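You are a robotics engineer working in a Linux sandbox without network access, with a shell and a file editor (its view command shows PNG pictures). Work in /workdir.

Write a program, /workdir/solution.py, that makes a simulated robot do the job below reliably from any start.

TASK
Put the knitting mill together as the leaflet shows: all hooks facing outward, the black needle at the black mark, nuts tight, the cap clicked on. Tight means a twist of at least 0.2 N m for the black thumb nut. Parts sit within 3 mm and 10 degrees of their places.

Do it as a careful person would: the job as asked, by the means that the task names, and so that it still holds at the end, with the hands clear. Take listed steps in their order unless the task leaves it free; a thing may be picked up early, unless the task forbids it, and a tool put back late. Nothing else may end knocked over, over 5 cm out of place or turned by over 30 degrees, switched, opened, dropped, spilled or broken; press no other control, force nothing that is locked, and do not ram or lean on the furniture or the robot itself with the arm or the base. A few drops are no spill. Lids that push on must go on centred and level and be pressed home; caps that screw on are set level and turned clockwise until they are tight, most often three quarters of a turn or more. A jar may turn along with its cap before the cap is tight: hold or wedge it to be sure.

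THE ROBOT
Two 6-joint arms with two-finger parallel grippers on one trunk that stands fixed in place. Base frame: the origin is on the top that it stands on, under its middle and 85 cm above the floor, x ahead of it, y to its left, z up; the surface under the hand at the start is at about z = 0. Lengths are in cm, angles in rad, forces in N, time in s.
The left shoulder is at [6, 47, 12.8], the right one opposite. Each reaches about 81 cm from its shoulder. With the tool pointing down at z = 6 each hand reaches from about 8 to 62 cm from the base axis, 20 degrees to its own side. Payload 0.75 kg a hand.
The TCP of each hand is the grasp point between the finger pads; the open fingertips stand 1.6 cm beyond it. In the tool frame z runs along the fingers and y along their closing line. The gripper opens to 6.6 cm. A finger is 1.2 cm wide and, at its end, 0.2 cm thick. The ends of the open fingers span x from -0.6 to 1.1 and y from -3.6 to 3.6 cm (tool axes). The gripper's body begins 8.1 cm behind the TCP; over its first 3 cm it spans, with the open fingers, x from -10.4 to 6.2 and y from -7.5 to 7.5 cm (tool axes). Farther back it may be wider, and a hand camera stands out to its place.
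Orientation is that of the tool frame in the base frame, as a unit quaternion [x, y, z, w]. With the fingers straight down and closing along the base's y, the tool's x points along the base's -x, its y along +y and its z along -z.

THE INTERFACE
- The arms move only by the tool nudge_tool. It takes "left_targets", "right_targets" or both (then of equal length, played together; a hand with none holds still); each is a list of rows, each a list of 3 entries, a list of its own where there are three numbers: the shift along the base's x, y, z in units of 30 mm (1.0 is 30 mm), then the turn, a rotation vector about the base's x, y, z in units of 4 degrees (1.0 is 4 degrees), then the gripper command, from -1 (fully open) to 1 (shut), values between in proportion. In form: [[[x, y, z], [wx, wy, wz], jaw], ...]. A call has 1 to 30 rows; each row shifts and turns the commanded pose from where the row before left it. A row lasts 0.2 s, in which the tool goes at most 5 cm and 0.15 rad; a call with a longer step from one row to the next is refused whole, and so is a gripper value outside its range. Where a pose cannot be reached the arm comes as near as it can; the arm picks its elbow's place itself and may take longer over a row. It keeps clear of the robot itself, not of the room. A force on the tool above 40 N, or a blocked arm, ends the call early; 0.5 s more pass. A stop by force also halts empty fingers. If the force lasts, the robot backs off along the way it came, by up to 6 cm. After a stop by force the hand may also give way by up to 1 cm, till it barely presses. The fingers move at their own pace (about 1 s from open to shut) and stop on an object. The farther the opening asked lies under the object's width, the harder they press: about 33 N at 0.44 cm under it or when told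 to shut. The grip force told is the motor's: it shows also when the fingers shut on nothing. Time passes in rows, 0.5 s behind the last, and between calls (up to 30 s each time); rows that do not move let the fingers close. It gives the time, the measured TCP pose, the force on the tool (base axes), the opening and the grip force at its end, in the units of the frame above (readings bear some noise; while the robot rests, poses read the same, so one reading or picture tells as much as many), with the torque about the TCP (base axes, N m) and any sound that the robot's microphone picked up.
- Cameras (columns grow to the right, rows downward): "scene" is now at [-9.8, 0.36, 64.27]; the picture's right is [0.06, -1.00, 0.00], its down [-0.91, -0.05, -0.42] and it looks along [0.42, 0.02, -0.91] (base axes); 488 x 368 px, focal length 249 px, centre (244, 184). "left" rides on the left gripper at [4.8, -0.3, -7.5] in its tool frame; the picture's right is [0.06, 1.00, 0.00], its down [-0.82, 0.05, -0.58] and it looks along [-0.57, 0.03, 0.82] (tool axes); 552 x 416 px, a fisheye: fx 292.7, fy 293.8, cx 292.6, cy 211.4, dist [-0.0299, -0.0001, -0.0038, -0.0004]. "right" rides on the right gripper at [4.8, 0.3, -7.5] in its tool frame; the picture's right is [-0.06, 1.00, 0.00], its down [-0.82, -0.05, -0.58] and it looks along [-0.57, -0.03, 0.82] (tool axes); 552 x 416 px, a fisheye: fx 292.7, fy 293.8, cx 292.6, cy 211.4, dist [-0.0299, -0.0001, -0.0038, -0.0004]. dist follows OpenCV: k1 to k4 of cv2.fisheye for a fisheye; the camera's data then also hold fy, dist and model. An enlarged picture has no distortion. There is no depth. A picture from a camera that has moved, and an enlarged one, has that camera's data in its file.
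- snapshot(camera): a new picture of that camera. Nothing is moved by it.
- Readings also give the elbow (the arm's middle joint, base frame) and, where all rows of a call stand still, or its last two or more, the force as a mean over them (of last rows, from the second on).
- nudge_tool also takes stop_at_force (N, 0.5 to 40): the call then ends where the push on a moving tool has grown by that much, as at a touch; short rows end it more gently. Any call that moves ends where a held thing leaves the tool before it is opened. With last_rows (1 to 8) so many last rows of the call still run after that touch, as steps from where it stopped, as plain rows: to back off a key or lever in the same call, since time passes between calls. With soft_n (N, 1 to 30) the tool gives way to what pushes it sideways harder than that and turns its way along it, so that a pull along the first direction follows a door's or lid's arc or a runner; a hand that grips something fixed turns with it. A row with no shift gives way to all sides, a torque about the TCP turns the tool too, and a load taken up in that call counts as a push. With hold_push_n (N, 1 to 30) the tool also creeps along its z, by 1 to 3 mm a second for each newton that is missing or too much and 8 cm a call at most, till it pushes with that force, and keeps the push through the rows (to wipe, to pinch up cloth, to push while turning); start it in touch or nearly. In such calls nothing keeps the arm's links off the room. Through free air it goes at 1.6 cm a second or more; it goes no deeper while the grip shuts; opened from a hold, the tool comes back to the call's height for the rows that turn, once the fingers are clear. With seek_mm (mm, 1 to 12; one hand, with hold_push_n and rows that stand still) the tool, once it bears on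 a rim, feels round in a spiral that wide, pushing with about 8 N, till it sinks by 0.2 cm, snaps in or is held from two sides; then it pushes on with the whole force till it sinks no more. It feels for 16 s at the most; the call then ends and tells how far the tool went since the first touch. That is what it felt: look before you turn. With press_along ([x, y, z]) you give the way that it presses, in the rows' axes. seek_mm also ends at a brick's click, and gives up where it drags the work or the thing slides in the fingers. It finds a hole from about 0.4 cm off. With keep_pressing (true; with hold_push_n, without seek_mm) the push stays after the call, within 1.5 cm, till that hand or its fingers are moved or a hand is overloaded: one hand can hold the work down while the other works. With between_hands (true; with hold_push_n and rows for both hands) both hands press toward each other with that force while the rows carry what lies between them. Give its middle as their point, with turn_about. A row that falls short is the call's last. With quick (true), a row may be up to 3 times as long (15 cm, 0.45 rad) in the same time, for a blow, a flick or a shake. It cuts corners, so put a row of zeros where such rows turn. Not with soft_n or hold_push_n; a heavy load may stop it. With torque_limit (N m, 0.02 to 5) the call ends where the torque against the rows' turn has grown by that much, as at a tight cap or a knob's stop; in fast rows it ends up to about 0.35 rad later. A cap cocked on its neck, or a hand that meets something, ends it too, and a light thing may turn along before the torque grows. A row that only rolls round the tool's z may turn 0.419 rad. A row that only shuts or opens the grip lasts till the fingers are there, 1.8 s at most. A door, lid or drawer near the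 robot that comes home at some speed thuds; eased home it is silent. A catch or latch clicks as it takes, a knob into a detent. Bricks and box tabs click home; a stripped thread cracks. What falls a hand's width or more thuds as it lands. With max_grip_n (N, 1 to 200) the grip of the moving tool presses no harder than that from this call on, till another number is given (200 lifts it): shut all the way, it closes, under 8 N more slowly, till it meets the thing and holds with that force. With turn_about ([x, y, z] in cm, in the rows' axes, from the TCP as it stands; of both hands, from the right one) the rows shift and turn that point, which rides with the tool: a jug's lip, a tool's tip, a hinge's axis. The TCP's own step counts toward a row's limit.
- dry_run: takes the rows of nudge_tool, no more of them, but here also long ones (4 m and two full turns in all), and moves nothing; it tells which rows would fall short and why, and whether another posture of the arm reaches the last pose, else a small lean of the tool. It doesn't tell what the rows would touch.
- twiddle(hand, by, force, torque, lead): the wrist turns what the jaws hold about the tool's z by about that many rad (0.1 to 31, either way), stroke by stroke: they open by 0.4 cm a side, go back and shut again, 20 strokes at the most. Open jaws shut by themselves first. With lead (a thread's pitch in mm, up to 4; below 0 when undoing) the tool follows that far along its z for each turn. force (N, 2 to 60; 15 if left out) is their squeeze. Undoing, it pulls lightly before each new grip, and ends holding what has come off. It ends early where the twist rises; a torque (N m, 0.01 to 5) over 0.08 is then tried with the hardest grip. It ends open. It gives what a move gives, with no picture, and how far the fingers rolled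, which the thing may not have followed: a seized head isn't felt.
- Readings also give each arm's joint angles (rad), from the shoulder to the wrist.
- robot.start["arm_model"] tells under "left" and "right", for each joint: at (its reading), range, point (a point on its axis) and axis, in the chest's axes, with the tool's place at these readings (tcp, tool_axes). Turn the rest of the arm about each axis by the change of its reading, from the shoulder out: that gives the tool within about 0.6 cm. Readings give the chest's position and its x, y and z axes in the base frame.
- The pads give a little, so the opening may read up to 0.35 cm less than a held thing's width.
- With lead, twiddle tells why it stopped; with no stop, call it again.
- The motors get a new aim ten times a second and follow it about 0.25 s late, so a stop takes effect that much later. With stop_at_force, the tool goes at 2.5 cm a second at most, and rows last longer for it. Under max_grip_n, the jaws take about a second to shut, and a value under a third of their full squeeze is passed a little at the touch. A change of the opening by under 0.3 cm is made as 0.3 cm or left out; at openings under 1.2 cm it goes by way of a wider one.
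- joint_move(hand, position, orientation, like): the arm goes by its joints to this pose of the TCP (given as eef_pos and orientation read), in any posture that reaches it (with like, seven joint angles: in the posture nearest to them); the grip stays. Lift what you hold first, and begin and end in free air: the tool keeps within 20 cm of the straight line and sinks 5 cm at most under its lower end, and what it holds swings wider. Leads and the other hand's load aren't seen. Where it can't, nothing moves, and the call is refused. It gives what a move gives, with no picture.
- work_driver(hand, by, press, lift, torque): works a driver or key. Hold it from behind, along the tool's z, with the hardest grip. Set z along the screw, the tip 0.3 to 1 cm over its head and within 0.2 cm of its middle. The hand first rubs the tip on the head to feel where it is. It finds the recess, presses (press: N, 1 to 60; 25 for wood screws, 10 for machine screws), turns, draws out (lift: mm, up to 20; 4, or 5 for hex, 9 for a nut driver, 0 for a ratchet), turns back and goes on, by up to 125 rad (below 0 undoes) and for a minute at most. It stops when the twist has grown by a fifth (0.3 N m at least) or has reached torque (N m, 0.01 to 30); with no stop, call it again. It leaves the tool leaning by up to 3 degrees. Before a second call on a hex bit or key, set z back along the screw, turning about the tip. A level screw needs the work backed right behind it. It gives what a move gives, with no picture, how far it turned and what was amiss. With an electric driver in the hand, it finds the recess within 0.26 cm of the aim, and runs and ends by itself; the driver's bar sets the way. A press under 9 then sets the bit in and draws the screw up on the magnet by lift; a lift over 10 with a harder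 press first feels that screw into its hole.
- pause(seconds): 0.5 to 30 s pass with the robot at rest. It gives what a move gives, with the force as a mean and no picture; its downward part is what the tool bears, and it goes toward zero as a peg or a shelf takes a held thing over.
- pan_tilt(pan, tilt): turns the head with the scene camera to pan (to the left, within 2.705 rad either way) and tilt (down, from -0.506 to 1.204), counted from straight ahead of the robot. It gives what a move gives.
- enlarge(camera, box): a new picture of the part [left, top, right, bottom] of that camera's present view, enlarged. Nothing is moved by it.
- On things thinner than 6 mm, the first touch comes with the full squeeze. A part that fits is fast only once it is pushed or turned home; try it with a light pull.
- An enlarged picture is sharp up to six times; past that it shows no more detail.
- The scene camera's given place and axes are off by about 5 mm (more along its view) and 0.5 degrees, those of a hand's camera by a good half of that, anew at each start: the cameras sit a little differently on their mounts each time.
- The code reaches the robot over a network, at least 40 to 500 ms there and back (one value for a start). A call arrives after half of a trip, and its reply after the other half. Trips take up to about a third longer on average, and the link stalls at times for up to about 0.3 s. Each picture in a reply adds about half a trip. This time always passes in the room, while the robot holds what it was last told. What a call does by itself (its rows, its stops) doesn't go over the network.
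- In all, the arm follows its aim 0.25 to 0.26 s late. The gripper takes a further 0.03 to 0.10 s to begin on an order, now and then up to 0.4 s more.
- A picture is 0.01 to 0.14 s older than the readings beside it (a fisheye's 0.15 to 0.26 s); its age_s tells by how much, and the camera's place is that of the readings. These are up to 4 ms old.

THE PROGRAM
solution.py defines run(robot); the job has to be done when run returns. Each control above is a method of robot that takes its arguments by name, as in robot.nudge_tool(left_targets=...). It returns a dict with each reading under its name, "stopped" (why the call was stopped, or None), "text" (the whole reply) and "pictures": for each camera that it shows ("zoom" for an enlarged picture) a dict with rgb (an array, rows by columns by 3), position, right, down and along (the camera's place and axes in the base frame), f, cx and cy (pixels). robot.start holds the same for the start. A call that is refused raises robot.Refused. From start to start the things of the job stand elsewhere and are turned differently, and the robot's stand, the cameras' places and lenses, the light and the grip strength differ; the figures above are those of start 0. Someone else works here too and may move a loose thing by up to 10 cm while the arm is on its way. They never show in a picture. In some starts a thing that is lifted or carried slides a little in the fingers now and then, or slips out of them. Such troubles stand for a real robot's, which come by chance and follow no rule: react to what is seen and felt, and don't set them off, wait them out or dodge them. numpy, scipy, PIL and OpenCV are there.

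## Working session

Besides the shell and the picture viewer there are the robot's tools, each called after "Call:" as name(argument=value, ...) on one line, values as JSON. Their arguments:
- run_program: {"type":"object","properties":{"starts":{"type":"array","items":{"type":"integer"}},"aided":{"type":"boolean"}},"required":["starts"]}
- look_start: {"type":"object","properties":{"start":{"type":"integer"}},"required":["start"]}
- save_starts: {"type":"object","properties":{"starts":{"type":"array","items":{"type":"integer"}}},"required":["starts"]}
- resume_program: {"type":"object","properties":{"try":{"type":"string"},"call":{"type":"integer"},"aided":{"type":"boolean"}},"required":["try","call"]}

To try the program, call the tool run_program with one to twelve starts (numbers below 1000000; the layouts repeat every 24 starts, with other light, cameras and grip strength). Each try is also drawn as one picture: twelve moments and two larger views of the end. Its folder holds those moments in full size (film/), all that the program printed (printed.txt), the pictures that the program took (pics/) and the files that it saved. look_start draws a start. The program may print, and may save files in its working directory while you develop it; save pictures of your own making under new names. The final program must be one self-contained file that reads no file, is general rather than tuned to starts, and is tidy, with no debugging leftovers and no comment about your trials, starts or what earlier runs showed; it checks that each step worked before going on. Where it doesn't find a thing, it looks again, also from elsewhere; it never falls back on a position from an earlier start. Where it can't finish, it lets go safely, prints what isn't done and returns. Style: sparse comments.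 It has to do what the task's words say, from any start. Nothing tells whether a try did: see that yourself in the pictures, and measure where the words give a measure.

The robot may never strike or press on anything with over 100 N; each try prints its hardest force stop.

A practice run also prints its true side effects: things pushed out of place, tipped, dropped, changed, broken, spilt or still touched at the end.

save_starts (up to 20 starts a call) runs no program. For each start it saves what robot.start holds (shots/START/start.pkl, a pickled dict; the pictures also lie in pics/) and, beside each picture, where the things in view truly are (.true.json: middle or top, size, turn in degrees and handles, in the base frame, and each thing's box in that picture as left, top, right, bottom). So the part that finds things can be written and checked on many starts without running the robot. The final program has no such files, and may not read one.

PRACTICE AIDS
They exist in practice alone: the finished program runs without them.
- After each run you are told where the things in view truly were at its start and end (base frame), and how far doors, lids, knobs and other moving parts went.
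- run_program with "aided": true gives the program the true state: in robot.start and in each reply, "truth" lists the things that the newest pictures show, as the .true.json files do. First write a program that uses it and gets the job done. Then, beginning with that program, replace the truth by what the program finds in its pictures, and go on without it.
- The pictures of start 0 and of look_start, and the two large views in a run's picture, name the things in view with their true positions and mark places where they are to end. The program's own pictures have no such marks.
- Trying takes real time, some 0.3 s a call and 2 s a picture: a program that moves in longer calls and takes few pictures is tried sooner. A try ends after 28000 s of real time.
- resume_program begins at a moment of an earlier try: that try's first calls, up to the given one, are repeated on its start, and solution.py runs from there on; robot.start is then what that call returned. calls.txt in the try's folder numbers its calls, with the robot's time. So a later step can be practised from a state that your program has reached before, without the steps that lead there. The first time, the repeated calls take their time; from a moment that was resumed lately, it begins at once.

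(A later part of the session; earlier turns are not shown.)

```bash
cd /workdir; cat src/e_find.py src/f_bench.py
```

```text
# ---------------------------------------------------------------- finding things

def blobs(mask, least):
    labels, count = ndimage.label(mask)
    found = [np.argwhere(labels[s] == i + 1)[:, ::-1] + (s[1].start, s[0].start)
             for i, s in enumerate(ndimage.find_objects(labels))]
    return sorted((b for b in found if len(b) >= least), key=len, reverse=True)


def circle(P):
    fit = np.linalg.lstsq(np.c_[2 * P[:, :2], np.ones(len(P))], (P[:, :2] ** 2).sum(1), rcond=None)[0]
    return fit[:2], float(np.sqrt(abs(fit[2] + fit[:2] @ fit[:2])))


def spot_drum(view, yaw):
    """The mill's pose from the slots in a view, turned by less than 15 degrees from yaw."""
    light = cv2.GaussianBlur(view.rgb.min(2), (0, 0), 0.7)
    top = SLOTS[0][2, 3]
    best = []
    for level in np.percentile(light, 98.5) * np.array([0.85, 0.75, 0.65]):
        white = (light > level) & (likeness("white", view.rgb) > 0.2)
        for ring in blobs(white, 400)[:5]:
            mask = np.zeros_like(white)
            mask[ring[:, 1], ring[:, 0]] = True
            spots = []
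            for b in blobs(ndimage.binary_fill_holes(mask) & ~mask, 6):
                size = np.ptp(view.on_plane(b, top), axis=0).max()
                if 0.3 < size < 1.4 and light[b[:, 1], b[:, 0]].mean() < 0.8 * level:
                    spots.append(b.mean(0))
            while len(spots) > max(5, len(best)):
                P = view.on_plane(np.array(spots), top)
                middle, radius = circle(P)
                off = abs(np.linalg.norm(P[:, :2] - middle, axis=1) - radius)
                if off.max() < 0.25 and 4 < radius < 5.7:
                    best = spots
                    break
                spots.pop(off.argmax())
    if not best:
        return None
    P = view.on_plane(np.array(best), top)
    middle = circle(P)[0]
    angles = np.arctan2(*(P[:, :2] - middle).T[::-1]) - yaw
    twist = np.angle(np.exp(12j * angles).sum()) / 12
    slots = np.array([SLOTS[k % 12][:3, 3] for k in np.round((angles - twist) / (30 * DEG)).astype(int)])
    guess = pose([*middle, 0], rot(Z * (yaw + twist)))
    prior = np.linalg.cholesky(spread(2, 5)).T * 0.3
    d = least_squares(lambda d: np.r_[(view.project(put(moved(guess, d), slots)) - best).ravel(), prior @ d],
                      np.zeros(6), loss="soft_l1", f_scale=0.3).x
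    return moved(guess, d)


class Patch:
    """A square of a view, thinned out, on which poses of a part are tried."""

    def __init__(self, view, part, middle, others):
        half = 1.25 * part.radius * view.scale(middle)
        steps = np.linspace(-half, half, 64)
        uv = (view.project(middle) + np.stack(np.meshgrid(steps, steps), -1)).reshape(-1, 2)
        self.view, self.part, self.uv = view, part, uv[view.shows(uv, 0)]
        self.eye, self.rays = view.T[:3, 3], view.rays(self.uv)
        self.behind, known = cast(view.hands + list(others), self.eye, self.rays)
        x, y = self.uv.round().astype(int).T
        self.open = {colour: np.where(known == "hole", "black", known) != colour for colour in part.colours}
        self.seen = {colour: view.mask(colour)[y, x] * self.open[colour] for colour in part.colours}

    def drawn(self, T):
        depth, colours = cast([(self.part.shape, T)], self.eye, self.rays)
        return {c: (colours == c) & (depth < self.behind) & self.open[c] for c in self.seen}

    def overlap(self, T):
        drawn = self.drawn(T)
        shared = sum(self.seen[c] @ drawn[c] for c in drawn)
        return shared / (sum(self.seen[c].sum() + drawn[c].sum() for c in drawn) - shared + 1)

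    def cover(self, T):
        drawn = self.drawn(T)
        return sum(self.seen[c] @ drawn[c] for c in drawn) / (sum(d.sum() for d in drawn.values()) + 1)

    def centred(self, T, uv):
        drawn = self.drawn(T)[self.part.colours[0]]
        if not drawn.any():
            return T
        z = put(T, self.part.middle)[2]
        return moved(T, self.view.on_plane(uv, z) - self.view.on_plane(self.uv[drawn].mean(0), z))


def candidates(view, part, others, least=0.2):
    """Rough poses, the likeliest first, from blobs of the part's colour and size within the work area."""
    found = []
    for blob in blobs(ndimage.binary_closing(view.mask(part.colours[0]) > 0.5, iterations=2), 5)[:40]:
        blob = blob[::len(blob) // 600 + 1]
        depth, known = cast(view.hands + others, view.T[:3, 3], view.rays(blob))
        under = np.maximum(view.T[2, 3] + view.rays(blob)[:, 2] * depth, BOARD)
        new = np.where(known == "hole", "black", known) != part.colours[0]
        if new.sum() < 4:
            continue
        blob, floor = blob[new], np.percentile(under[new], 30)
        P = view.on_plane(blob, floor + 1)
        (x, y), radius = cv2.minEnclosingCircle(P[:, :2].astype(np.float32))
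        if not (0.3 < radius / part.radius < 1.7 and -8 < x < 55 and abs(y) < 55):
            continue
        patch, uv, tried = Patch(view, part, np.array([x, y, floor + 1]), others), blob.mean(0), []
        for rest in part.rests:
            for yaw in np.arange(0, max(part.period if rest[2, 2] > 0.9 else 360, 1), 12):
                T = spin(yaw * DEG) @ raised(rest, floor - BOARD)
                T = moved(T, view.on_plane(uv, put(T, part.middle)[2]) - put(T, part.middle))
                T = patch.centred(patch.centred(T, uv), uv)
                tried.append((patch.overlap(T), T))
        tried.sort(key=lambda t: -t[0])
        found.append((tried[0][0], [T for _, T in tried[:3]]))
    return [poses for score, poses in sorted(found, key=lambda f: -f[0]) if score > least]


def best_fit(views, part, starts, prior, others, guess=None):
    """The fit, from any of the starts, that agrees best with the edges and colours; it gets a score."""
    middle = put(starts[0], part.middle)
    patch = Patch(views[0], part, middle, others)
    reach = np.clip(0.25 * views[0].scale(middle), 4, 12)
    fits = [Fit(views, part.shape, T if guess is None else guess, prior, others,
                (1.5 * reach, reach, 0.5 * reach + 1, 2.5, 2), T) for T in starts]
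    for fit in fits:
        fit.score, fit.cover = 0.6 * patch.overlap(fit.T) + 0.4 * min(1, fit.share / 0.75), patch.cover(fit.T)
    return max(fits, key=lambda fit: fit.score)


GRID = np.arange(-55, 55, 0.25)


def from_above(view, z):
    """Points of a level plane and their colours."""
    ground = np.stack(np.meshgrid(GRID, GRID, [z], indexing="ij"), -1)[:, :, 0]
    return ground, view.sample(view.project(ground))


def spot_board(view, mill):
    """The grey board that the mill stands on."""
    ground, rgb = from_above(view, BOARD)
    ground = ground[::2, ::2]
    grey = (rgb[..., 0] < 1.15 * rgb[..., 2])[::2, ::2] & (likeness("teal", rgb[::2, ::2]) < 0.5)
    eye = view.T[:3, 3]
    hidden = np.isfinite(cast([(MILL, mill)], eye, unit(ground.reshape(-1, 3) - eye))[0]).reshape(grey.shape)
    labels = ndimage.label(ndimage.binary_opening(grey & ~ndimage.binary_dilation(hidden), iterations=2))[0]
    near = labels[ndimage.binary_dilation(hidden, iterations=5)]
    P = put(inv(mill), ground[np.isin(labels, near[near > 0]) | (hidden & (near.max() == 0))])
    low, high = np.percentile(P, (0.2, 99.8), axis=0) + [[-0.6], [0.6]]
    return [Solid(box((low[0], high[0]), (low[1], high[1]), (0, BOARD)), "board", step=0.3, traced=False)]


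def spot_holders(view, board, mill):
    """Rough poses of the wooden racks on the board, and of the wooden block with its dark hole."""
    ground, rgb = from_above(view, BOARD + 2)
    wood, light = likeness("wood", rgb), rgb.max(2)
    local = put(inv(mill), ground)
    free = (board[0].inset(local) > 1) & (MILL[1].inset(local) < -1)
    best, turn = np.zeros(wood.shape), np.zeros(wood.shape)
    u, v = np.meshgrid(*[np.arange(-42, 43) * 0.25] * 2, indexing="ij")
    for angle in np.arange(-90, 90, 3) * DEG:
        across, along = u * np.cos(angle) + v * np.sin(angle), v * np.cos(angle) - u * np.sin(angle)
        kernels = ((abs(across - at) < half) & (abs(along) < 10.4) for at, half in ((0, 1.2), (-2.6, 0.6), (2.6, 0.6)))
        bar, left, right = (cv2.filter2D(wood, -1, k / k.sum()) for k in kernels)
        score = (bar - np.maximum(left, right)) * free
        turn[score > best] = angle
        best = np.maximum(best, score)
    racks = []
    while best.max() > 0.3 and len(racks) < 3:
        at = np.unravel_index(best.argmax(), best.shape)
        racks.append(pose(ground[at] - 2 * Z, rot(Z * turn[at])))
        free &= (abs(put(inv(racks[-1]), ground))[..., :2] > [4, 13]).any(-1)
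        best *= free
    rim = np.pad(np.zeros((7, 7)), 1, constant_values=1 / 32)
    score = free * cv2.filter2D(wood, -1, rim) * (1 - cv2.blur(light, (3, 3)) / cv2.filter2D(light + 0.01, -1, rim))
    return racks, pose(ground.reshape(-1, 3)[score.argmax()] - 2 * Z, mill[:3, :3]) if score.max() > 0.2 else None


def read_rack(view, guess):
    """A rack's exact pose with the needles that stand in it."""

    def shanks(T, heights):
        points = box((-0.2, 0.2), (-0.1, 0.1), heights)
        rgb = np.array([view.sample(view.project(put(T, points + Y * at))[None]).mean((0, 1))
                        for y in RACK_HOLES for at in (y, y - 1.8 * np.sign(y))])
        red, _, blue = (rgb[::2] / np.median(rgb[1::2], axis=0)).T
        return np.maximum(blue - red, 1 - red), blue

    def needles(T):
        away = spin(np.pi * (T[0, 0] > 0))
        return [(BLUE if blue > 0.75 else BLACK, T @ pose([0, y, 0]) @ away)
                for y, contrast, blue in zip(RACK_HOLES, *shanks(T, (3.8, 4.2, 4.6))) if contrast > 0.3]

    rack = max((guess @ pose([x, y, 0]) for x in (0, -0.3, 0.3) for y in np.arange(-1.8, 1.8, 0.1)),
               key=lambda T: shanks(T, (2.0, 2.3))[0].sum())
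    shape = RACK + [Solid(put(inv(rack) @ T, box((-0.4, 0.4), (-0.3, 0.3), (2, 5))), part.colours[0], step=0.08)
                    for part, T in needles(rack)]
    fit = Fit([view], shape, rack, spread([0.5, 0.5, 0.03], [0.1, 0.1, 2]), reaches=(7, 4, 2.5, 2))
    return fit, needles(fit.T)


# ---------------------------------------------------------------- the bench

class Piece:
    """A part on the bench; its holder is a rack, the mill or an arm."""

    def __init__(self, part, T, holder=None):
        self.part, self.T, self.holder = part, T, holder
        self.seat, self.home, self.turned = None, False, 0.0

    @property
    def middle(self):
        return put(self.T, self.part.middle)


class Bench:
    """The robot with what it knows of the things before it."""

    def __init__(self, robot):
        self.robot = robot
        self.arms = Arm(robot, "left"), Arm(robot, "right")
        self.mill, self.head_error, self.wide, self.board = None, np.eye(4), None, None
        self.holders, self.pieces, self.parked, self.gain = [], [], set(), np.ones(3)

    def things(self, but=None, mill=True):
        return ([(MILL, self.mill)] * mill + self.holders
                + [(piece.part.shape, piece.T) for piece in self.pieces if piece is not but])

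    def obstacles(self, but=None):
        return np.concatenate([put(T, s.edges[:, 0]) for shape, T in self.things(but) + [self.board] for s in shape])

    def ground(self, P):
        (board,), T = self.board
        return np.where(MILL[1].inset(put(inv(self.mill), P)) > 0, DECK, BOARD * (board.inset(put(inv(T), P)) > 0))

    def scene(self, around=None, zoom=3.0):
        if around is None:
            view = self.wide = View(self.robot.snapshot(camera="scene")["pictures"]["scene"], self.gain)
        else:
            view = View(self.robot.enlarge(camera="scene", box=self.wide.box(around, zoom))["pictures"]["zoom"], self.gain)
        view.T = self.head_error @ view.T
        keep(view, "scene")  #D
        return view

    def balance(self, view):
        """The gains that give the board its usual colour in a view."""
        P = np.array([(x, y, BOARD) for x in np.arange(-9, 8, 0.5) for y in np.arange(-22, 22, 0.5)])
        P = put(self.mill, P[MILL[1].inset(P) < -1.5])
        rgb = view.sample(view.project(P[view.clear(P, self.things())])[None])[0]
        rgb = rgb[(np.ptp(rgb, axis=1) < 0.25 * rgb.max(1)) & (rgb.max(1) < 0.97)]
        return GREY / np.median(rgb / rgb[:, 1:2], axis=0) if len(rgb) > 50 else np.ones(3)

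    def park(self, *arms):
        for arm in arms:
            if arm not in self.parked:
                up = arm.aloft(arm.true(), max(arm.true()[2, 3], 19))
                arm.fly(*[up] * (up is not None), hand_pose([26, 32 * arm.sign, 26]))
                self.parked.add(arm)

    def route(self, arm, start, end, load=None, but=None):
        """Poses that lead over everything between two poses, with load as points in the tool's frame."""
        P = self.obstacles(but)
        run = end[:2, 3] - start[:2, 3]
        share = np.clip((P[:, :2] - start[:2, 3]) @ run / (run @ run + 1e-6), 0, 1)
        aside = np.linalg.norm(P[:, :2] - start[:2, 3] - share[:, None] * run, axis=1)
        body = np.concatenate([s.corners for s in fingers(OPEN) + PALM] + [load] * (load is not None))
        top = P[aside < 15, 2].max(initial=BOARD) + 1.5
        ways = [arm.aloft(T, max(T[2, 3], top - (body @ T[2, :3]).min())) for T in (start, end)]
        if any(T is None for T in ways):
            raise Trouble(f"the {arm.side} hand cannot rise high enough")
        return ways + [end]

    def travel(self, arm, end, load=None, but=None):
        self.park(*(other for other in self.arms if other is not arm))
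        self.parked.discard(arm)
        arm.fly(*self.route(arm, arm.true(), end, load, but))

    def bases(self):
        """Rough poses of the pink base in a new picture from the head."""
        wide = self.scene()
        for blob in blobs(ndimage.binary_closing(wide.mask("pink") > 0.5, iterations=2), 300)[:3]:
            (x, y), sides, angle = cv2.minAreaRect(wide.on_plane(blob, DECK)[:, :2].astype(np.float32))
            if 14 < min(sides) < 22 and 20 < max(sides) < 30:
                yield pose([x, y, 0], rot(Z * (angle + 90 * (sides[0] > sides[1])) * DEG))

    def find_mill(self):
        for arm in self.arms:
            up = arm.aloft(arm.true(), min(arm.true()[2, 3] + 7, 39))
            arm.fly(up, arm.aloft(hand_pose([33, 30 * arm.sign, 0]), min(up[2, 3], 37)))
            self.park(arm)
        for pan, down in ((0, 1.15), (0, 0.95), (0.6, 1.1), (-0.6, 1.1)):
            self.robot.pan_tilt(pan=pan, tilt=down)
            for base in self.bases():
                view = self.scene(put(base, 4 * Z), 3.2)
                guess = spot_drum(view, heading(base[:3, 0]))
                if guess is None:
                    continue
                guess = min((guess, guess @ spin(np.pi)), key=lambda T: view.sample(view.project(put(T, MARK))[None]).mean())
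                fit = Fit([view], MILL, guess, spread(1.5, 0.7), reaches=(6, 4, 2.5, 2))
                if fit.share > 0.3:
                    self.mill = level(fit.T)
                    self.head_error = self.mill @ inv(fit.T)
                    self.wide.T = self.head_error @ self.wide.T
                    self.gain = self.balance(self.wide)
                    self.scene()
                    return
        raise Trouble("the mill's base is not to be seen")

    def track_mill(self):
        """Follows the mill, with all that sits on it, if it has shifted."""
        self.park(*self.arms)
        riders, back = [piece for piece in self.pieces if piece.holder is MILL], inv(self.mill)
        for base in [self.mill, *self.bases()]:
            base = base @ spin(np.pi * (base[:3, 0] @ self.mill[:3, 0] < 0))
            fit = Fit([self.scene(put(base, 4 * Z), 3.2)], MILL, base, spread([0.5, 0.5, 0.01], [0.02, 0.02, 2]),
                      [(piece.part.shape, base @ back @ piece.T) for piece in riders], (9, 6, 4, 2.5, 2))
            say("  track %.2f" % fit.share, rel(self.mill, fit.T))  #D
            if fit.share > 0.3:
                self.mill = level(fit.T)
                for piece in riders:
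                    piece.T = self.mill @ back @ piece.T
                return
        raise Trouble("the mill's base is not to be seen")

    def review(self):
        """Forgets the pieces that the head's camera no longer shows on the mill."""
        view = self.scene(put(self.mill, 5 * Z), 3.5)
        for piece in [piece for piece in self.pieces if piece.holder is MILL]:
            fit = best_fit([view], piece.part, [piece.T], spread(0.12, 1.5), self.things(piece))
            say("  review", piece.part.name, "%.2f %.2f" % (fit.cover, fit.score), wrel(piece.T, fit.T))  #D
            if fit.cover < 0.35:
                self.pieces.remove(piece)

    def missing(self, part):
        return sum(seat.part is part for seat in SEATS) - sum(piece.part is part for piece in self.pieces)

    def survey(self):
        """Notes the board, its holders and every loose part that the head's camera shows."""
        self.board = spot_board(self.wide, self.mill), self.mill
        racks, block = spot_holders(self.wide, self.board[0], self.mill)
        self.holders = [(BLOCK, block)] * (block is not None)
        self.pieces = [piece for piece in self.pieces if piece.holder is MILL]
        for guess in racks:
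            fit, needles = read_rack(self.scene(put(guess, 3 * Z), 4), guess)
            say("  rack %.2f" % fit.share, fit.T[:2, 3], "".join(p.name[2] for p, _ in needles))  #D
            if fit.share > 0.12:
                self.holders.append((RACK, fit.T))
                self.pieces += [Piece(part, T, RACK) for part, T in needles]
        for part in (YELLOW, TEAL, CRANK, RED, ORANGE, GREEN, THUMB_NUT, BLACK, BLUE):
            if self.missing(part) > 0:
                self.spot(self.wide, self.scene, part, self.missing(part))
        for p in self.pieces: p.holder is None and say(p.part.name, rel(self.mill @ pose([-24, 0, 0]), p.T))  #D

    def search(self, part):
        """Looks for a part more closely, and then from the hands."""
        self.park(*self.arms)
        for x, y in itertools.product((24, 4, 42), (0, 22, -22, 42, -42)):
            if self.spot(self.scene([x, y, BOARD], 3.5), self.scene, part, 1):
                return True
        for arm, (x, y, yaw) in itertools.product(self.arms, ((26, 20, -90), (18, 6, -45), (36, 6, -135), (12, 22, -90))):
            self.travel(arm, hand_pose([x, y * arm.sign, 19], yaw * arm.sign))
            if self.spot(arm.look(), arm.look, part, 1):
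                return True
        return False

    def spot(self, view, enlarge, part, wanted):
        """Adds the pieces of a kind that a view shows, each checked in an enlargement."""
        found = 0
        for rough in candidates(view, part, self.things(), 0.05)[:wanted + 4]:
            middle = put(rough[0], part.middle)
            close = enlarge(middle, np.clip(110 / part.radius / view.scale(middle), 1.4, 6))
            for starts in candidates(close, part, self.things())[:2]:
                fit = best_fit([close], part, starts, self.resting(part, starts[0]), self.things())
                say("  spot", part.name, "%.2f" % fit.score, put(fit.T, part.middle))  #D
                if fit.score > 0.62 and found < wanted:
                    self.pieces.append(Piece(part, self.set_down([close], part, fit.T, self.things()).T))
                    found += 1
            if found == wanted:
                break
        return found

    def resting(self, part, T, shift=1.0):
        return spread([shift, shift, 0.5], [3, 3, 10 if part.period or T[2, 2] < 0.9 else 0.1], pivot=T[:3, :3] @ part.middle)

    def set_down(self, views, part, T, others):
        """Fits a part again as one that lies flat, if it lies wholly on one level."""
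        P = put(T, part.corners)
        levels = self.ground(P[P[:, 2] < P[:, 2].min() + 0.45 + 0.1 * part.radius])
        rest = max(part.rests, key=lambda rest: rest[2, :3] @ T[2, :3])
        free = best_fit(views, part, [T], self.resting(part, T, 0.3), others)
        if abs(levels - np.median(levels)).mean() > 0.1 or rest[2, :3] @ T[2, :3] < np.cos(8 * DEG):
            return free
        flat = spin(heading(T[:3, 0]) - heading(rest[:3, 0])) @ raised(rest, np.median(levels) - BOARD)
        middle = views[0].on_plane(views[0].project(put(T, part.middle)), put(flat, part.middle)[2])
        flat = moved(flat, middle - put(flat, part.middle))
        prior = spread([0.5, 0.5, 0.05], [0.7, 0.7, 5 if part.period else 0.1], pivot=flat[:3, :3] @ part.middle)
        fit = best_fit(views, part, [flat], prior, others)
        return fit if fit.score > free.score - 0.07 else free

    def see_mill(self, arm, *views, rough=False, learn=True):
        """Sharpens the arm's calibration on the mill in its views; gives the mill's pose as they show it."""
        guess = spot_drum(views[0], heading(self.mill[:3, 0])) if rough else self.mill
        if guess is None:
            return None
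        others = self.things(mill=False)
        fit = Fit(views, MILL, guess, spread(1, 3) if rough else spread(0.4, 1.5), others,
                  (4, 2.5, 2) if rough else (9, 6, 4, 2.5, 2))
        say("   mill %.2f n %d" % (fit.share, fit.count), rel(self.mill, fit.T))  #D
        if fit.count < 80 or fit.share < 0.25:
            return None
        if not learn:
            return fit.T
        before = views[0].T
        arm.calibrate(views[0], fit, self.mill)
        for view in views:
            arm.place(view)
        return Fit(views, MILL, self.mill, spread(0.08, 0.15), others, (2.5, 2), views[0].T @ inv(before) @ fit.T).T

    def calibrate(self, arm):
        s, gains = arm.sign, []
        arm.find_lens()
        self.parked.discard(arm)
        stands = [((0, 7, 21), -90, 0), ((-2, 4, 18), 0, 0), ((3, 4, 17), -160, 0), ((0, 6, 15), -90, -10),
                  ((-4, 2, 14), 40, 10), ((-10, 22, 16), -60, 20), ((-12, 12, 16), -40, 15)]
        for (x, y, z), yaw, lean in stands:
            arm.fly(hand_pose(self.mill[:3, 3] + [x, s * y, z], s * yaw, lean))
            view = arm.look()
            if len(gains) < 2:
                arm.see_fingers(view)
            if self.see_mill(arm, view, rough=len(gains) < 3) is not None:
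                gains.append(self.balance(view))
            keep(view, "calib", arm)  #D
        self.park(arm)
        if len(gains) < 4:
            raise Trouble(f"the {arm.side} camera does not show the mill well enough")
        arm.gain = arm.gain * np.median(gains, axis=0)
        say("  gain", arm.gain, self.gain)  #D
```

```bash
cd /workdir; cat src/g_plan.py src/h_work.py
```

```text
# ---------------------------------------------------------------- planning

HOVER = 3.5


class Plan:
    """Which arm takes a piece by which grasp, where it lies and where it goes."""

    def __init__(self, cost, arm, piece, grasp, start, seat, turn):
        self.cost, self.arm, self.piece, self.grasp = cost, arm, piece, grasp
        self.start, self.seat, self.turn = start, seat, turn


def room(tool, opening, points):
    """The least gap between the hand and the points."""
    solids = fingers(round(opening, 1)) + PALM
    lowest = min(put(tool, s.corners)[:, 2].min() for s in solids)
    local = put(inv(tool), points[points[:, 2] > lowest])
    gaps = [2.0]
    for solid in solids:
        near = local[((local > solid.corners.min(0) - 1) & (local < solid.corners.max(0) + 1)).all(1)]
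        gaps += [-solid.depth(near).max()] if len(near) else []
    return min(gaps)


def stance_cost(bench, arm, tool, opening, rise, points):
    """What speaks against the hand being at a pose and rising from it; infinite if it cannot."""
    if tool[2, 2] > -0.3:
        return np.inf
    tips = put(tool, np.concatenate([s.corners for s in fingers(round(opening, 1))]))
    palm = put(tool, np.concatenate([s.corners for s in PALM]))
    sunk = (bench.ground(tips) - tips[:, 2]).max()
    if sunk > 0.35 or (palm[:, 2] - bench.ground(palm)).min() < 1.2:
        return np.inf
    gap_left = room(tool, opening, points)
    q = arm.angles(tool) if gap_left > -0.15 else None
    high = None if q is None else arm.angles(raised(tool, rise))
    if high is None:
        return np.inf
    margin = min((np.minimum(a - arm.limits[:, 0], arm.limits[:, 1] - a)).min() for a in (q, high))
    return (12 * max(0, 0.55 - gap_left) ** 2 + 8 * max(0, sunk) + 3 * max(0, 0.15 - margin) + 0.15 * abs(q[5])
            + 0.4 * abs(q[3]) + 0.04 * max(0, norm(tool[:2, 3] - arm.points[0, :2]) - 42))


def plans(bench, piece, start, seats):
    """All ways to carry a piece from a pose to one of the seats, the best first."""
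    part, points, found = piece.part, bench.obstacles(piece), []
    own = np.concatenate([s.edges[:, 0] for s in part.shape])
    near = {seat: points[np.linalg.norm(points - put(T, part.middle), axis=1) < 24]
            for seat, T in [(None, start)] + [(seat, bench.mill @ seat.T) for seat in seats]}
    for grasp, arm in itertools.product(part.grasps, bench.arms):
        if abs((start @ grasp.T)[2, 1]) > 0.35 or room(grasp.T, grasp.width + 0.3, own) < -0.05:
            continue
        picks = sorted(((stance_cost(bench, arm, start @ turn @ grasp.T, grasp.opening, HOVER, near[None]), start @ turn)
                        for turn in part.turns), key=lambda pick: pick[0])
        if picks[0][0] == np.inf:
            continue
        places = [(seat.cost + stance_cost(bench, arm, bench.mill @ seat.T @ turn @ grasp.T, grasp.width + 0.7,
                                           seat.entry + seat.lookout + 0.5, near[seat]), seat, turn)
                  for seat in seats for turn in part.turns]
        more, seat, turn = min(places, key=lambda place: place[0])
        found += [Plan(grasp.cost + cost + more, arm, piece, grasp, T, seat, turn)
                  for cost, T in picks[:3] if cost + more < np.inf]
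    return sorted(found, key=lambda plan: plan.cost)


def stands(bench, piece):
    """Where a long part can be stood up for a new grip."""
    if piece.part is GREEN and piece.holder is not MILL:
        socket = SEATS[-1]
        return [Seat(GREEN, socket.T @ spin(a * DEG), socket.entry, 0.0, socket.landmark, socket.lookout, cost=2)
                for a in (90, 180, 270)]
    if piece.part not in (BLUE, BLACK) or piece.holder is RACK:
        return []
    holes = [T @ pose([0, y, 0]) for shape, T in bench.holders if shape is RACK for y in RACK_HOLES]
    return [Seat(piece.part, inv(bench.mill) @ T @ spin(a), 2.0, cost=2) for T in holes for a in (0, np.pi)
            if all(norm(other.T[:3, 3] - T[:3, 3]) > 1 for other in bench.pieces)]


def free_spots(bench, piece, seat):
    """Places on the board where a piece can be laid so that a second grip gets it to its seat."""
    points = bench.obstacles(piece)
    points = points[points[:, 2] > BOARD + 0.1, :2]
    rest = max(piece.part.rests, key=lambda rest: rest[2, :3] @ piece.T[2, :3])
    rest = moved(rest, -put(rest, piece.part.middle) * [1, 1, 0])
    spots = []
    for side in (1, -1):
        grid = [np.array([x, side * y, 0]) for x in range(18, 30, 2) for y in range(18, 30, 2)]
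        at = max(grid, key=lambda p: np.linalg.norm(points - p[:2], axis=1).min())
        for yaw in range(0, piece.part.period or 1, 45):
            T = pose(at, rot(Z * yaw * DEG)) @ rest
            onward = plans(bench, piece, T, [seat] + stands(bench, piece))
            spots += [Seat(piece.part, inv(bench.mill) @ T, 0.0, 0.1, cost=3 + plan.cost) for plan in onward[:1]]
    return spots
# ---------------------------------------------------------------- the work

TWIST, ENOUGH = 0.29, 0.23  # N m beyond the wrist's own friction: aimed at, and taken when the fingers slip
THREAD = 12 * np.pi  # rad from the thread's start down to the lug
NUDGES = [(0, 0), (0, 0), *(0.13 * radial(a * DEG)[:2] for a in (0, 180, 90, 270))]


class Fitter(Bench):

    def __init__(self, robot):
        super().__init__(robot)
        self.plan, self.gripped, self.held = None, None, None

    def choose(self, seat):
        """The plan for a seat: straight there if possible, else by way of a stand or a free spot."""
        def loose():
            return sorted((p for p in self.pieces if p.part is seat.part and p.seat is None), key=lambda p: p.middle[1])

        if not loose() and not self.search(seat.part):
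            raise Trouble(f"no {seat.part.name} is to be seen")
        found = []
        for places, limit in ((lambda p: [seat], 2.5), (lambda p: stands(self, p), 6),
                              (lambda p: free_spots(self, p, seat), np.inf)):
            for piece in loose():
                seats = places(piece)
                found = sorted(found + (plans(self, piece, piece.T, seats) if seats else []), key=lambda plan: plan.cost)
                while found and found[0].cost < limit:
                    plan = found.pop(0)
                    tool = plan.start @ plan.grasp.T
                    if tool[0, 3] > 16 or not plan.arm.meets_robot(*self.route(plan.arm, plan.arm.true(), tool)):
                        return plan
                    say("  meets robot")  #D
        raise Trouble(f"no grip is found for the {seat.part.name}")

    def close_look(self, arm, part, T, also=()):
        view = arm.look(np.concatenate([put(T, part.corners), *also]), 3.5)
        keep(view, part.name, arm, T0=T, mill=self.mill)  #D
        return view

    def inspect(self, arm, piece, T):
        """Where the hand's camera shows a piece that should lie at T."""
        part, others = piece.part, self.things(piece)
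        view = self.close_look(arm, part, T)
        if piece.holder is not None:
            prior = spread([0.12, 0.12, 0.05], [0.7, 0.7, 2], pivot=6 * Z)
            fit = best_fit([view], part, [T, T @ spin(np.pi)], prior, others)
        else:
            fit = self.set_down([view], part, best_fit([view], part, [T], self.resting(part, T, 0.5), others).T, others)
        say("  inspect %.2f %.2f %.2f" % (fit.score, fit.share, fit.cover), wrel(T, fit.T))  #D
        if fit.score < 0.4:
            raise Trouble(f"the {part.name} is not where it was")
        return fit.T

    def take(self, plan):
        """Grips and lifts the piece; tells whether it lay as planned."""
        arm, piece, grasp = plan.arm, plan.piece, plan.grasp
        arm.jaw = grasp.opening
        self.travel(arm, raised(plan.start @ grasp.T, HOVER))
        piece.T = self.inspect(arm, piece, plan.start)
        off = gap(plan.start, piece.T)
        if norm(off[:2]) > 0.8 or norm(off[3:]) > 20 * DEG:
            return False
        plan.start, tool = piece.T, piece.T @ grasp.T
        arm.sink(raised(tool, 0.6), 0.9, 0.12, tries=3)
        arm.go(tool, speed=0.5, free=False, still=2)
        say("  at grasp", wrel(tool, arm.true()))  #D
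        if arm.true()[2, 3] > tool[2, 3] + 0.35:
            raise Trouble(f"the fingers did not get round the {piece.part.name}")
        width = arm.grip(0, 200)
        say("  width", width, wrel(tool, arm.true()))  #D
        if not grasp.width - 0.4 < width < grasp.width + 0.3:
            raise Trouble(f"the {piece.part.name} was missed")
        centre = pose(grasp.centre)
        nominal = inv(grasp.T) @ centre
        self.gripped = moved(nominal, gap(nominal, inv(arm.true()) @ piece.T @ centre) * [1, 0, 1, 0, 1, 0]) @ inv(centre)
        piece.holder, self.plan, self.held = arm, plan, self.gripped
        arm.go(raised(tool, 2.6), speed=0.6, free=False)
        self.still_held()
        return True

    def still_held(self):
        if self.plan.arm.width < self.plan.grasp.width - 0.45:
            raise Trouble(f"the {self.plan.piece.part.name} slipped from the fingers")

    def see_held(self, plan, view):
        """Measures the piece's pose in the hand: as it was gripped, unless it has clearly slid."""
        piece, tool = plan.piece, plan.arm.true()
        T, others = tool @ self.gripped, self.things(piece)
        lever, swivel = T[:3, :3] @ plan.grasp.centre, 5 if piece.part in (YELLOW, THUMB_NUT, CRANK, RED) else 1.2
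        pivot = pose(T[:3, 3] + lever, tool[:3, :3])
        slides = [pivot @ pose([x, 0, z], rot(Y * a * DEG)) @ inv(pivot) @ T
                  for x, z, a in ((0, 0, 0), (0, 0.4, 0), (0.3, 0, 0), (-0.3, 0, 0), (0, 0, 7), (0, 0, -7))]
        fit = best_fit([view], piece.part, [T], spread([0.1, 0.06, 0.1], [0.5, 2, swivel], tool, lever), others)
        slid = best_fit([view], piece.part, slides, spread([0.3, 0.06, 0.4], [0.5, 7, swivel], tool, lever), others, T)
        say("  in hand %.2f %.2f" % (fit.score, fit.share), rel(T, fit.T), "slid %.2f" % slid.score, rel(T, slid.T), "width", plan.arm.width)  #D
        if slid.score > fit.score + 0.08:
            fit, self.gripped = slid, inv(tool) @ slid.T
        piece.T, self.held = fit.T, inv(tool) @ fit.T

    def aim(self, plan):
        """Looks at the mill and at what the hand holds; gives the pose that the piece is to get."""
        arm, piece, seat = plan.arm, plan.piece, plan.seat
        self.still_held()
        views = [arm.look()]
        keep(views[0], "wide", arm, mill=self.mill, T0=arm.true() @ self.held)  #D
        if piece.part not in (YELLOW, TEAL):
            mouth = put(self.mill @ seat.T, disc(1.6, seat.entry, seat.entry, 8))
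            views.append(self.close_look(arm, piece.part, arm.true() @ self.held, [mouth]))
        piece.T = arm.true() @ self.held
        mill = self.see_mill(arm, *views)
        self.see_held(plan, views[-1])
        if seat.T[2, 3] < BOARD + 1:
            return self.mill @ seat.T @ plan.turn
        if mill is None or norm(gap(self.mill @ seat.T, mill @ seat.T)[:3]) > 0.7:
            raise Trouble("the mill is not where it was")
        if seat.landmark is not None:
            shape, T = seat.landmark
            shift, clarity = align(views[-1], shape, mill @ T, [(piece.part.shape, piece.T)])
            say("   landmark %.2f" % clarity, shift * 10)  #D
            keep(views[-1], "landmark", arm, T0=piece.T, mill=mill, seat=piece.part.name, L=mill @ T)  #D
            mill = moved(mill, shift * (clarity > 1.15))
        return mill @ seat.T @ plan.turn

    def lower(self, arm, end, heights):
        """Takes the held piece down by stages until something bears it; gives its height over the end."""
        for height in heights:
            arm.go(raised(end, height) @ inv(self.held), speed=0.5, free=False, still=2)
            above = (arm.true() @ self.held)[2, 3] - end[2, 3]
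            say("   lower %.2f" % height, wrel(end, arm.true() @ self.held), arm.reply[arm.side + "_wrist_force"], sounds(arm))  #D
            if above - height > 0.45:
                break
        return above

    def insert(self, plan):
        arm, seat, part = plan.arm, plan.seat, plan.piece.part
        end = self.mill @ seat.T @ plan.turn
        self.travel(arm, raised(end, seat.entry + seat.lookout) @ inv(self.held), put(self.held, part.corners), plan.piece)
        heights = [*np.arange(seat.entry - 0.25, seat.release + 0.3, -1.1), seat.release, seat.release - 0.3]
        for nudge in NUDGES:
            end = moved(self.aim(plan), nudge)
            if part is THUMB_NUT and (tilt(plan.piece.T) > 5 * DEG or norm(self.held[:2, 3]) > 0.3):
                raise Trouble("the nut sits askew in the fingers")
            points = put(self.held, [-7 * X, 7 * X] if part is TEAL else [0 * X])
            arm.sink(raised(end, seat.entry + 0.3) @ inv(self.held), 0.5, 0.06, points)
            above = self.lower(arm, end, heights)
            self.still_held()
            if above < max(seat.release + 0.25, seat.entry - 0.35 if part is RED else 0):
                return end
            arm.go(raised(end, seat.entry + seat.lookout) @ inv(self.held), speed=0.8, free=False, still=3)
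        raise Trouble(f"the {part.name} does not go in")

    def let_go(self, arm):
        tool = arm.true()
        arm.ease()
        arm.grip(min(OPEN, arm.width + 0.85))
        back = tool @ pose(-HOVER * Z)
        if arm.reaches(back):
            arm.go(back, speed=1.0, free=False, still=2)

    def press(self, arm, tool, depth):
        """Pushes down toward a pose and on by stages, up to depth beyond it; tells whether something clicked."""
        for beyond in np.arange(0, depth + 0.01, 0.3):
            ran = arm.go(raised(tool, -beyond), speed=0.3, free=False, still=2)
            say("   press %.1f" % beyond, wrel(tool, arm.true()), arm.reply[arm.side + "_wrist_force"], sounds(arm))  #D
            if "click" in arm.reply["text"] or not ran:
                break
        return "click" in arm.reply["text"]

    def carry(self, plan):
        """Takes the held piece to the plan's seat; a nut is started on its thread and stays in the fingers."""
        arm, piece, seat = plan.arm, plan.piece, plan.seat
        end = self.insert(plan)
        if piece.part is RED:
            self.press(arm, end @ inv(self.held), 1.5)
        piece.T, self.plan = end, None
        piece.holder = MILL if seat.T[2, 3] > BOARD + 1 else RACK if seat.entry else None
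        piece.seat = seat if seat in SEATS else None
        if piece.part is THUMB_NUT:
            arm.roll(1.5, 0.2)
            arm.ease()
            piece.turned = 1.5
        else:
            self.let_go(arm)

    def check(self, arm, piece):
        view = self.close_look(arm, piece.part, piece.T)
        starts = [raised(piece.T, z) for z in np.arange(0, piece.seat.entry + 0.3, 0.8)]
        fit = best_fit([view], piece.part, starts, spread([0.08, 0.08, 0.3], [1.5, 1.5, 3]), self.things(piece))
        say("  check %.2f %.2f %.2f" % (fit.score, fit.share, fit.cover), wrel(piece.T, fit.T))  #D
        if fit.cover < 0.4 or fit.T[2, 3] > piece.T[2, 3] + 0.7:
            raise Trouble(f"the {piece.part.name} is not on its seat")

    def centre_on(self, arm, piece, pad, clearance):
        """Brings the open fingers round a nut on its stud, pad cm along them and clearance above the lug."""
        T = raised(self.mill @ piece.seat.T, 0.6 * max(0, 1 - piece.turned / THREAD))
        tool = arm.true()
        starts = [moved(T, s * (tool[:3, 3] - T[:3, 3]) * [1, 1, 0]) @ spin(a * DEG) for a in (-10, 0, 10) for s in (0, 1)]
        fit = best_fit([self.close_look(arm, THUMB_NUT, T)], THUMB_NUT, starts, spread([0.3, 0.3, 0.1], [0.5, 0.5, 15]),
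                       self.things(piece))
        say("  centre %.2f %.2f %.2f" % (fit.score, fit.share, fit.cover), wrel(T, fit.T), wrel(tool, fit.T)[:2])  #D
        if fit.score < 0.45:
            raise Trouble("the nut is not on its stud")
        place = [*fit.T[:2, 3], piece.seat.T[2, 3] + 1.5 + clearance]
        goal = hand_pose(place, heading(-tool[:3, 0]) / DEG) @ pose(-pad * X)
        if norm(gap(tool, goal)[:2]) > 0.08 or abs(gap(tool, goal)[2]) > 0.15:
            arm.go(raised(goal, 0.6), speed=1.0)
            arm.sink(goal, 0.3, 0.07, tries=3)
            arm.ease()
        return goal

    def run_down(self, arm, piece, drag):
        """Turns a nut stroke by stroke until the twist rises; notes in drag the torque of free strokes."""
        tool = None
        for stroke in range(12):
            arm.grip(4.1)
            look = stroke % 3 == 0 or norm(gap(tool, arm.true())[:3]) > 0.25
            arm.roll(-2.8 - arm.q[5] * arm.spin, still=3 * look)
            if look:
                tool = self.centre_on(arm, piece, 0.0, 0.6)
            if arm.grip(0, 20) < 2.3:
                raise Trouble("the nut was missed")
            before, fast = arm.q[5], np.clip(THREAD - 2 - piece.turned, 0, 5.6)
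            ran = all(arm.roll(angle, step, torque_limit=limit)
                      for angle, step, limit in ((fast, 0.4, 0.2), (5.6 - fast, 0.1, 0.12)) if angle > 0.05)
            piece.turned += abs(arm.q[5] - before)
            self.st(arm, "roll %.1f" % piece.turned, tool)  #D
            if not ran:
                return
            drag.append(arm.reply[arm.side + "_torque"][2])
        raise Trouble("the nut does not come to rest on the lug")

    def cinch(self, arm, piece, drag):
        """Turns a nut on in small steps with the hardest grip; gives the greatest twist that it took."""
        arm.grip(4.1)
        arm.roll(-1.5 - arm.q[5] * arm.spin, still=3)
        tool = self.centre_on(arm, piece, 0.35, 0.35)
        width, torques, twist = arm.grip(0, 200), [], 0.0
        while len(torques) < 30 and twist < TWIST and arm.width > max(width - 0.06, 2.3):
            arm.roll(0.03, still=3)
            self.st(arm, "fine", tool)  #D
            torques.append(arm.reply[arm.side + "_torque"][2])
            if len(torques) >= 3:
                twist = max(twist, np.mean(torques[-3:]) - np.mean(drag))
            if len(torques) > 9 and twist < 0.07:
                break
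        piece.turned += 0.03 * len(torques)
        arm.roll(-0.03)
        say("  twist %.2f drag %.2f" % (twist, np.mean(drag)))  #D
        return twist

    def tighten(self, arm, piece):
        if arm in self.parked:
            arm.jaw = 4.1
            self.travel(arm, hand_pose(put(self.mill @ piece.seat.T, 4 * Z), -70 * arm.sign), but=piece)
        drag, twist = [0.07], 0.0
        for attempt in range(4):
            if twist < 0.07:
                self.run_down(arm, piece, drag)
            twist = max(twist, self.cinch(arm, piece, drag))
            if twist >= (ENOUGH if attempt else TWIST):
                self.let_go(arm)
                return
        raise Trouble("the nut does not get tight")

    def st(self, arm, tag, tool):  #D
        say("    ", tag, "q6 %.3f lag %.3f" % (arm.q[5], arm.aim[5] - arm.q[5]), wrel(tool, arm.true())[:3], arm.reply[arm.side + "_wrist_force"], arm.reply[arm.side + "_torque"][2], arm.width, sounds(arm))  #D

    def work_on(self, seat):
        """One go at a seat."""
        piece = next((p for p in self.pieces if p.seat is seat), None)
        arm = self.arms[int(seat.T[1, 3] < 0)]
        if piece is None:
            plan = self.choose(seat)
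            arm, piece = plan.arm, plan.piece
            say("==", SEATS.index(seat), seat.part.name, arm.side, "cost %.2f" % plan.cost, "t", self.robot.t, "call", self.robot.n, "staged" * (plan.seat is not seat), "yaw/lean", [(round(heading(-T[:3, 0]) / DEG), round(180 - tilt(T) / DEG)) for T in (plan.start @ plan.grasp.T, self.mill @ plan.seat.T @ plan.turn @ plan.grasp.T)])  #D
            if not self.take(plan):
                return
            self.carry(plan)
            if plan.seat is not seat:
                return
            if seat.part is not THUMB_NUT:
                self.check(arm, piece)
        if seat.part is THUMB_NUT:
            self.tighten(arm, piece)
            self.track_mill()
        piece.home = True

    def put_back(self):
        """Sets down what a hand still holds where it was taken, and opens the hands."""
        plan, self.plan = self.plan, None
        if plan is not None and plan.arm.width > plan.grasp.width - 0.45:
            arm, tool = plan.arm, plan.start @ inv(self.held)
            self.travel(arm, raised(tool, HOVER), put(self.held, plan.piece.part.corners), plan.piece)
            arm.sink(raised(tool, 2.3), 0.5, 0.06, put(self.held, [0 * X]))
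            self.lower(arm, plan.start, (1.7, 1.0, 0.4, 0))
        for arm in self.arms:
            if arm not in self.parked:
                self.let_go(arm)

    def open_seats(self):
        return [seat for seat in SEATS if not any(piece.seat is seat and piece.home for piece in self.pieces)]

    def take_stock(self):
        self.put_back()
        self.track_mill()
        self.review()
        self.survey()

    def prepare(self):
        self.find_mill()
        self.survey()
        for arm in self.arms:
            self.calibrate(arm)

    def assemble(self):
        goes = dict.fromkeys(SEATS, 0)
        while self.open_seats():
            seat = self.open_seats()[0]
            checkpoint(self, SEATS.index(seat))  #D
            goes[seat] += 1
            if goes[seat] > 6:
                raise Trouble(f"the {seat.part.name} could not be fitted")
            try:
                self.work_on(seat)
            except Trouble as trouble:
                say("!!", trouble, "t", self.robot.t, "call", self.robot.n, [sounds(a) for a in self.arms])  #D
                self.take_stock()
            if not self.open_seats():
                self.track_mill()
                self.review()
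```

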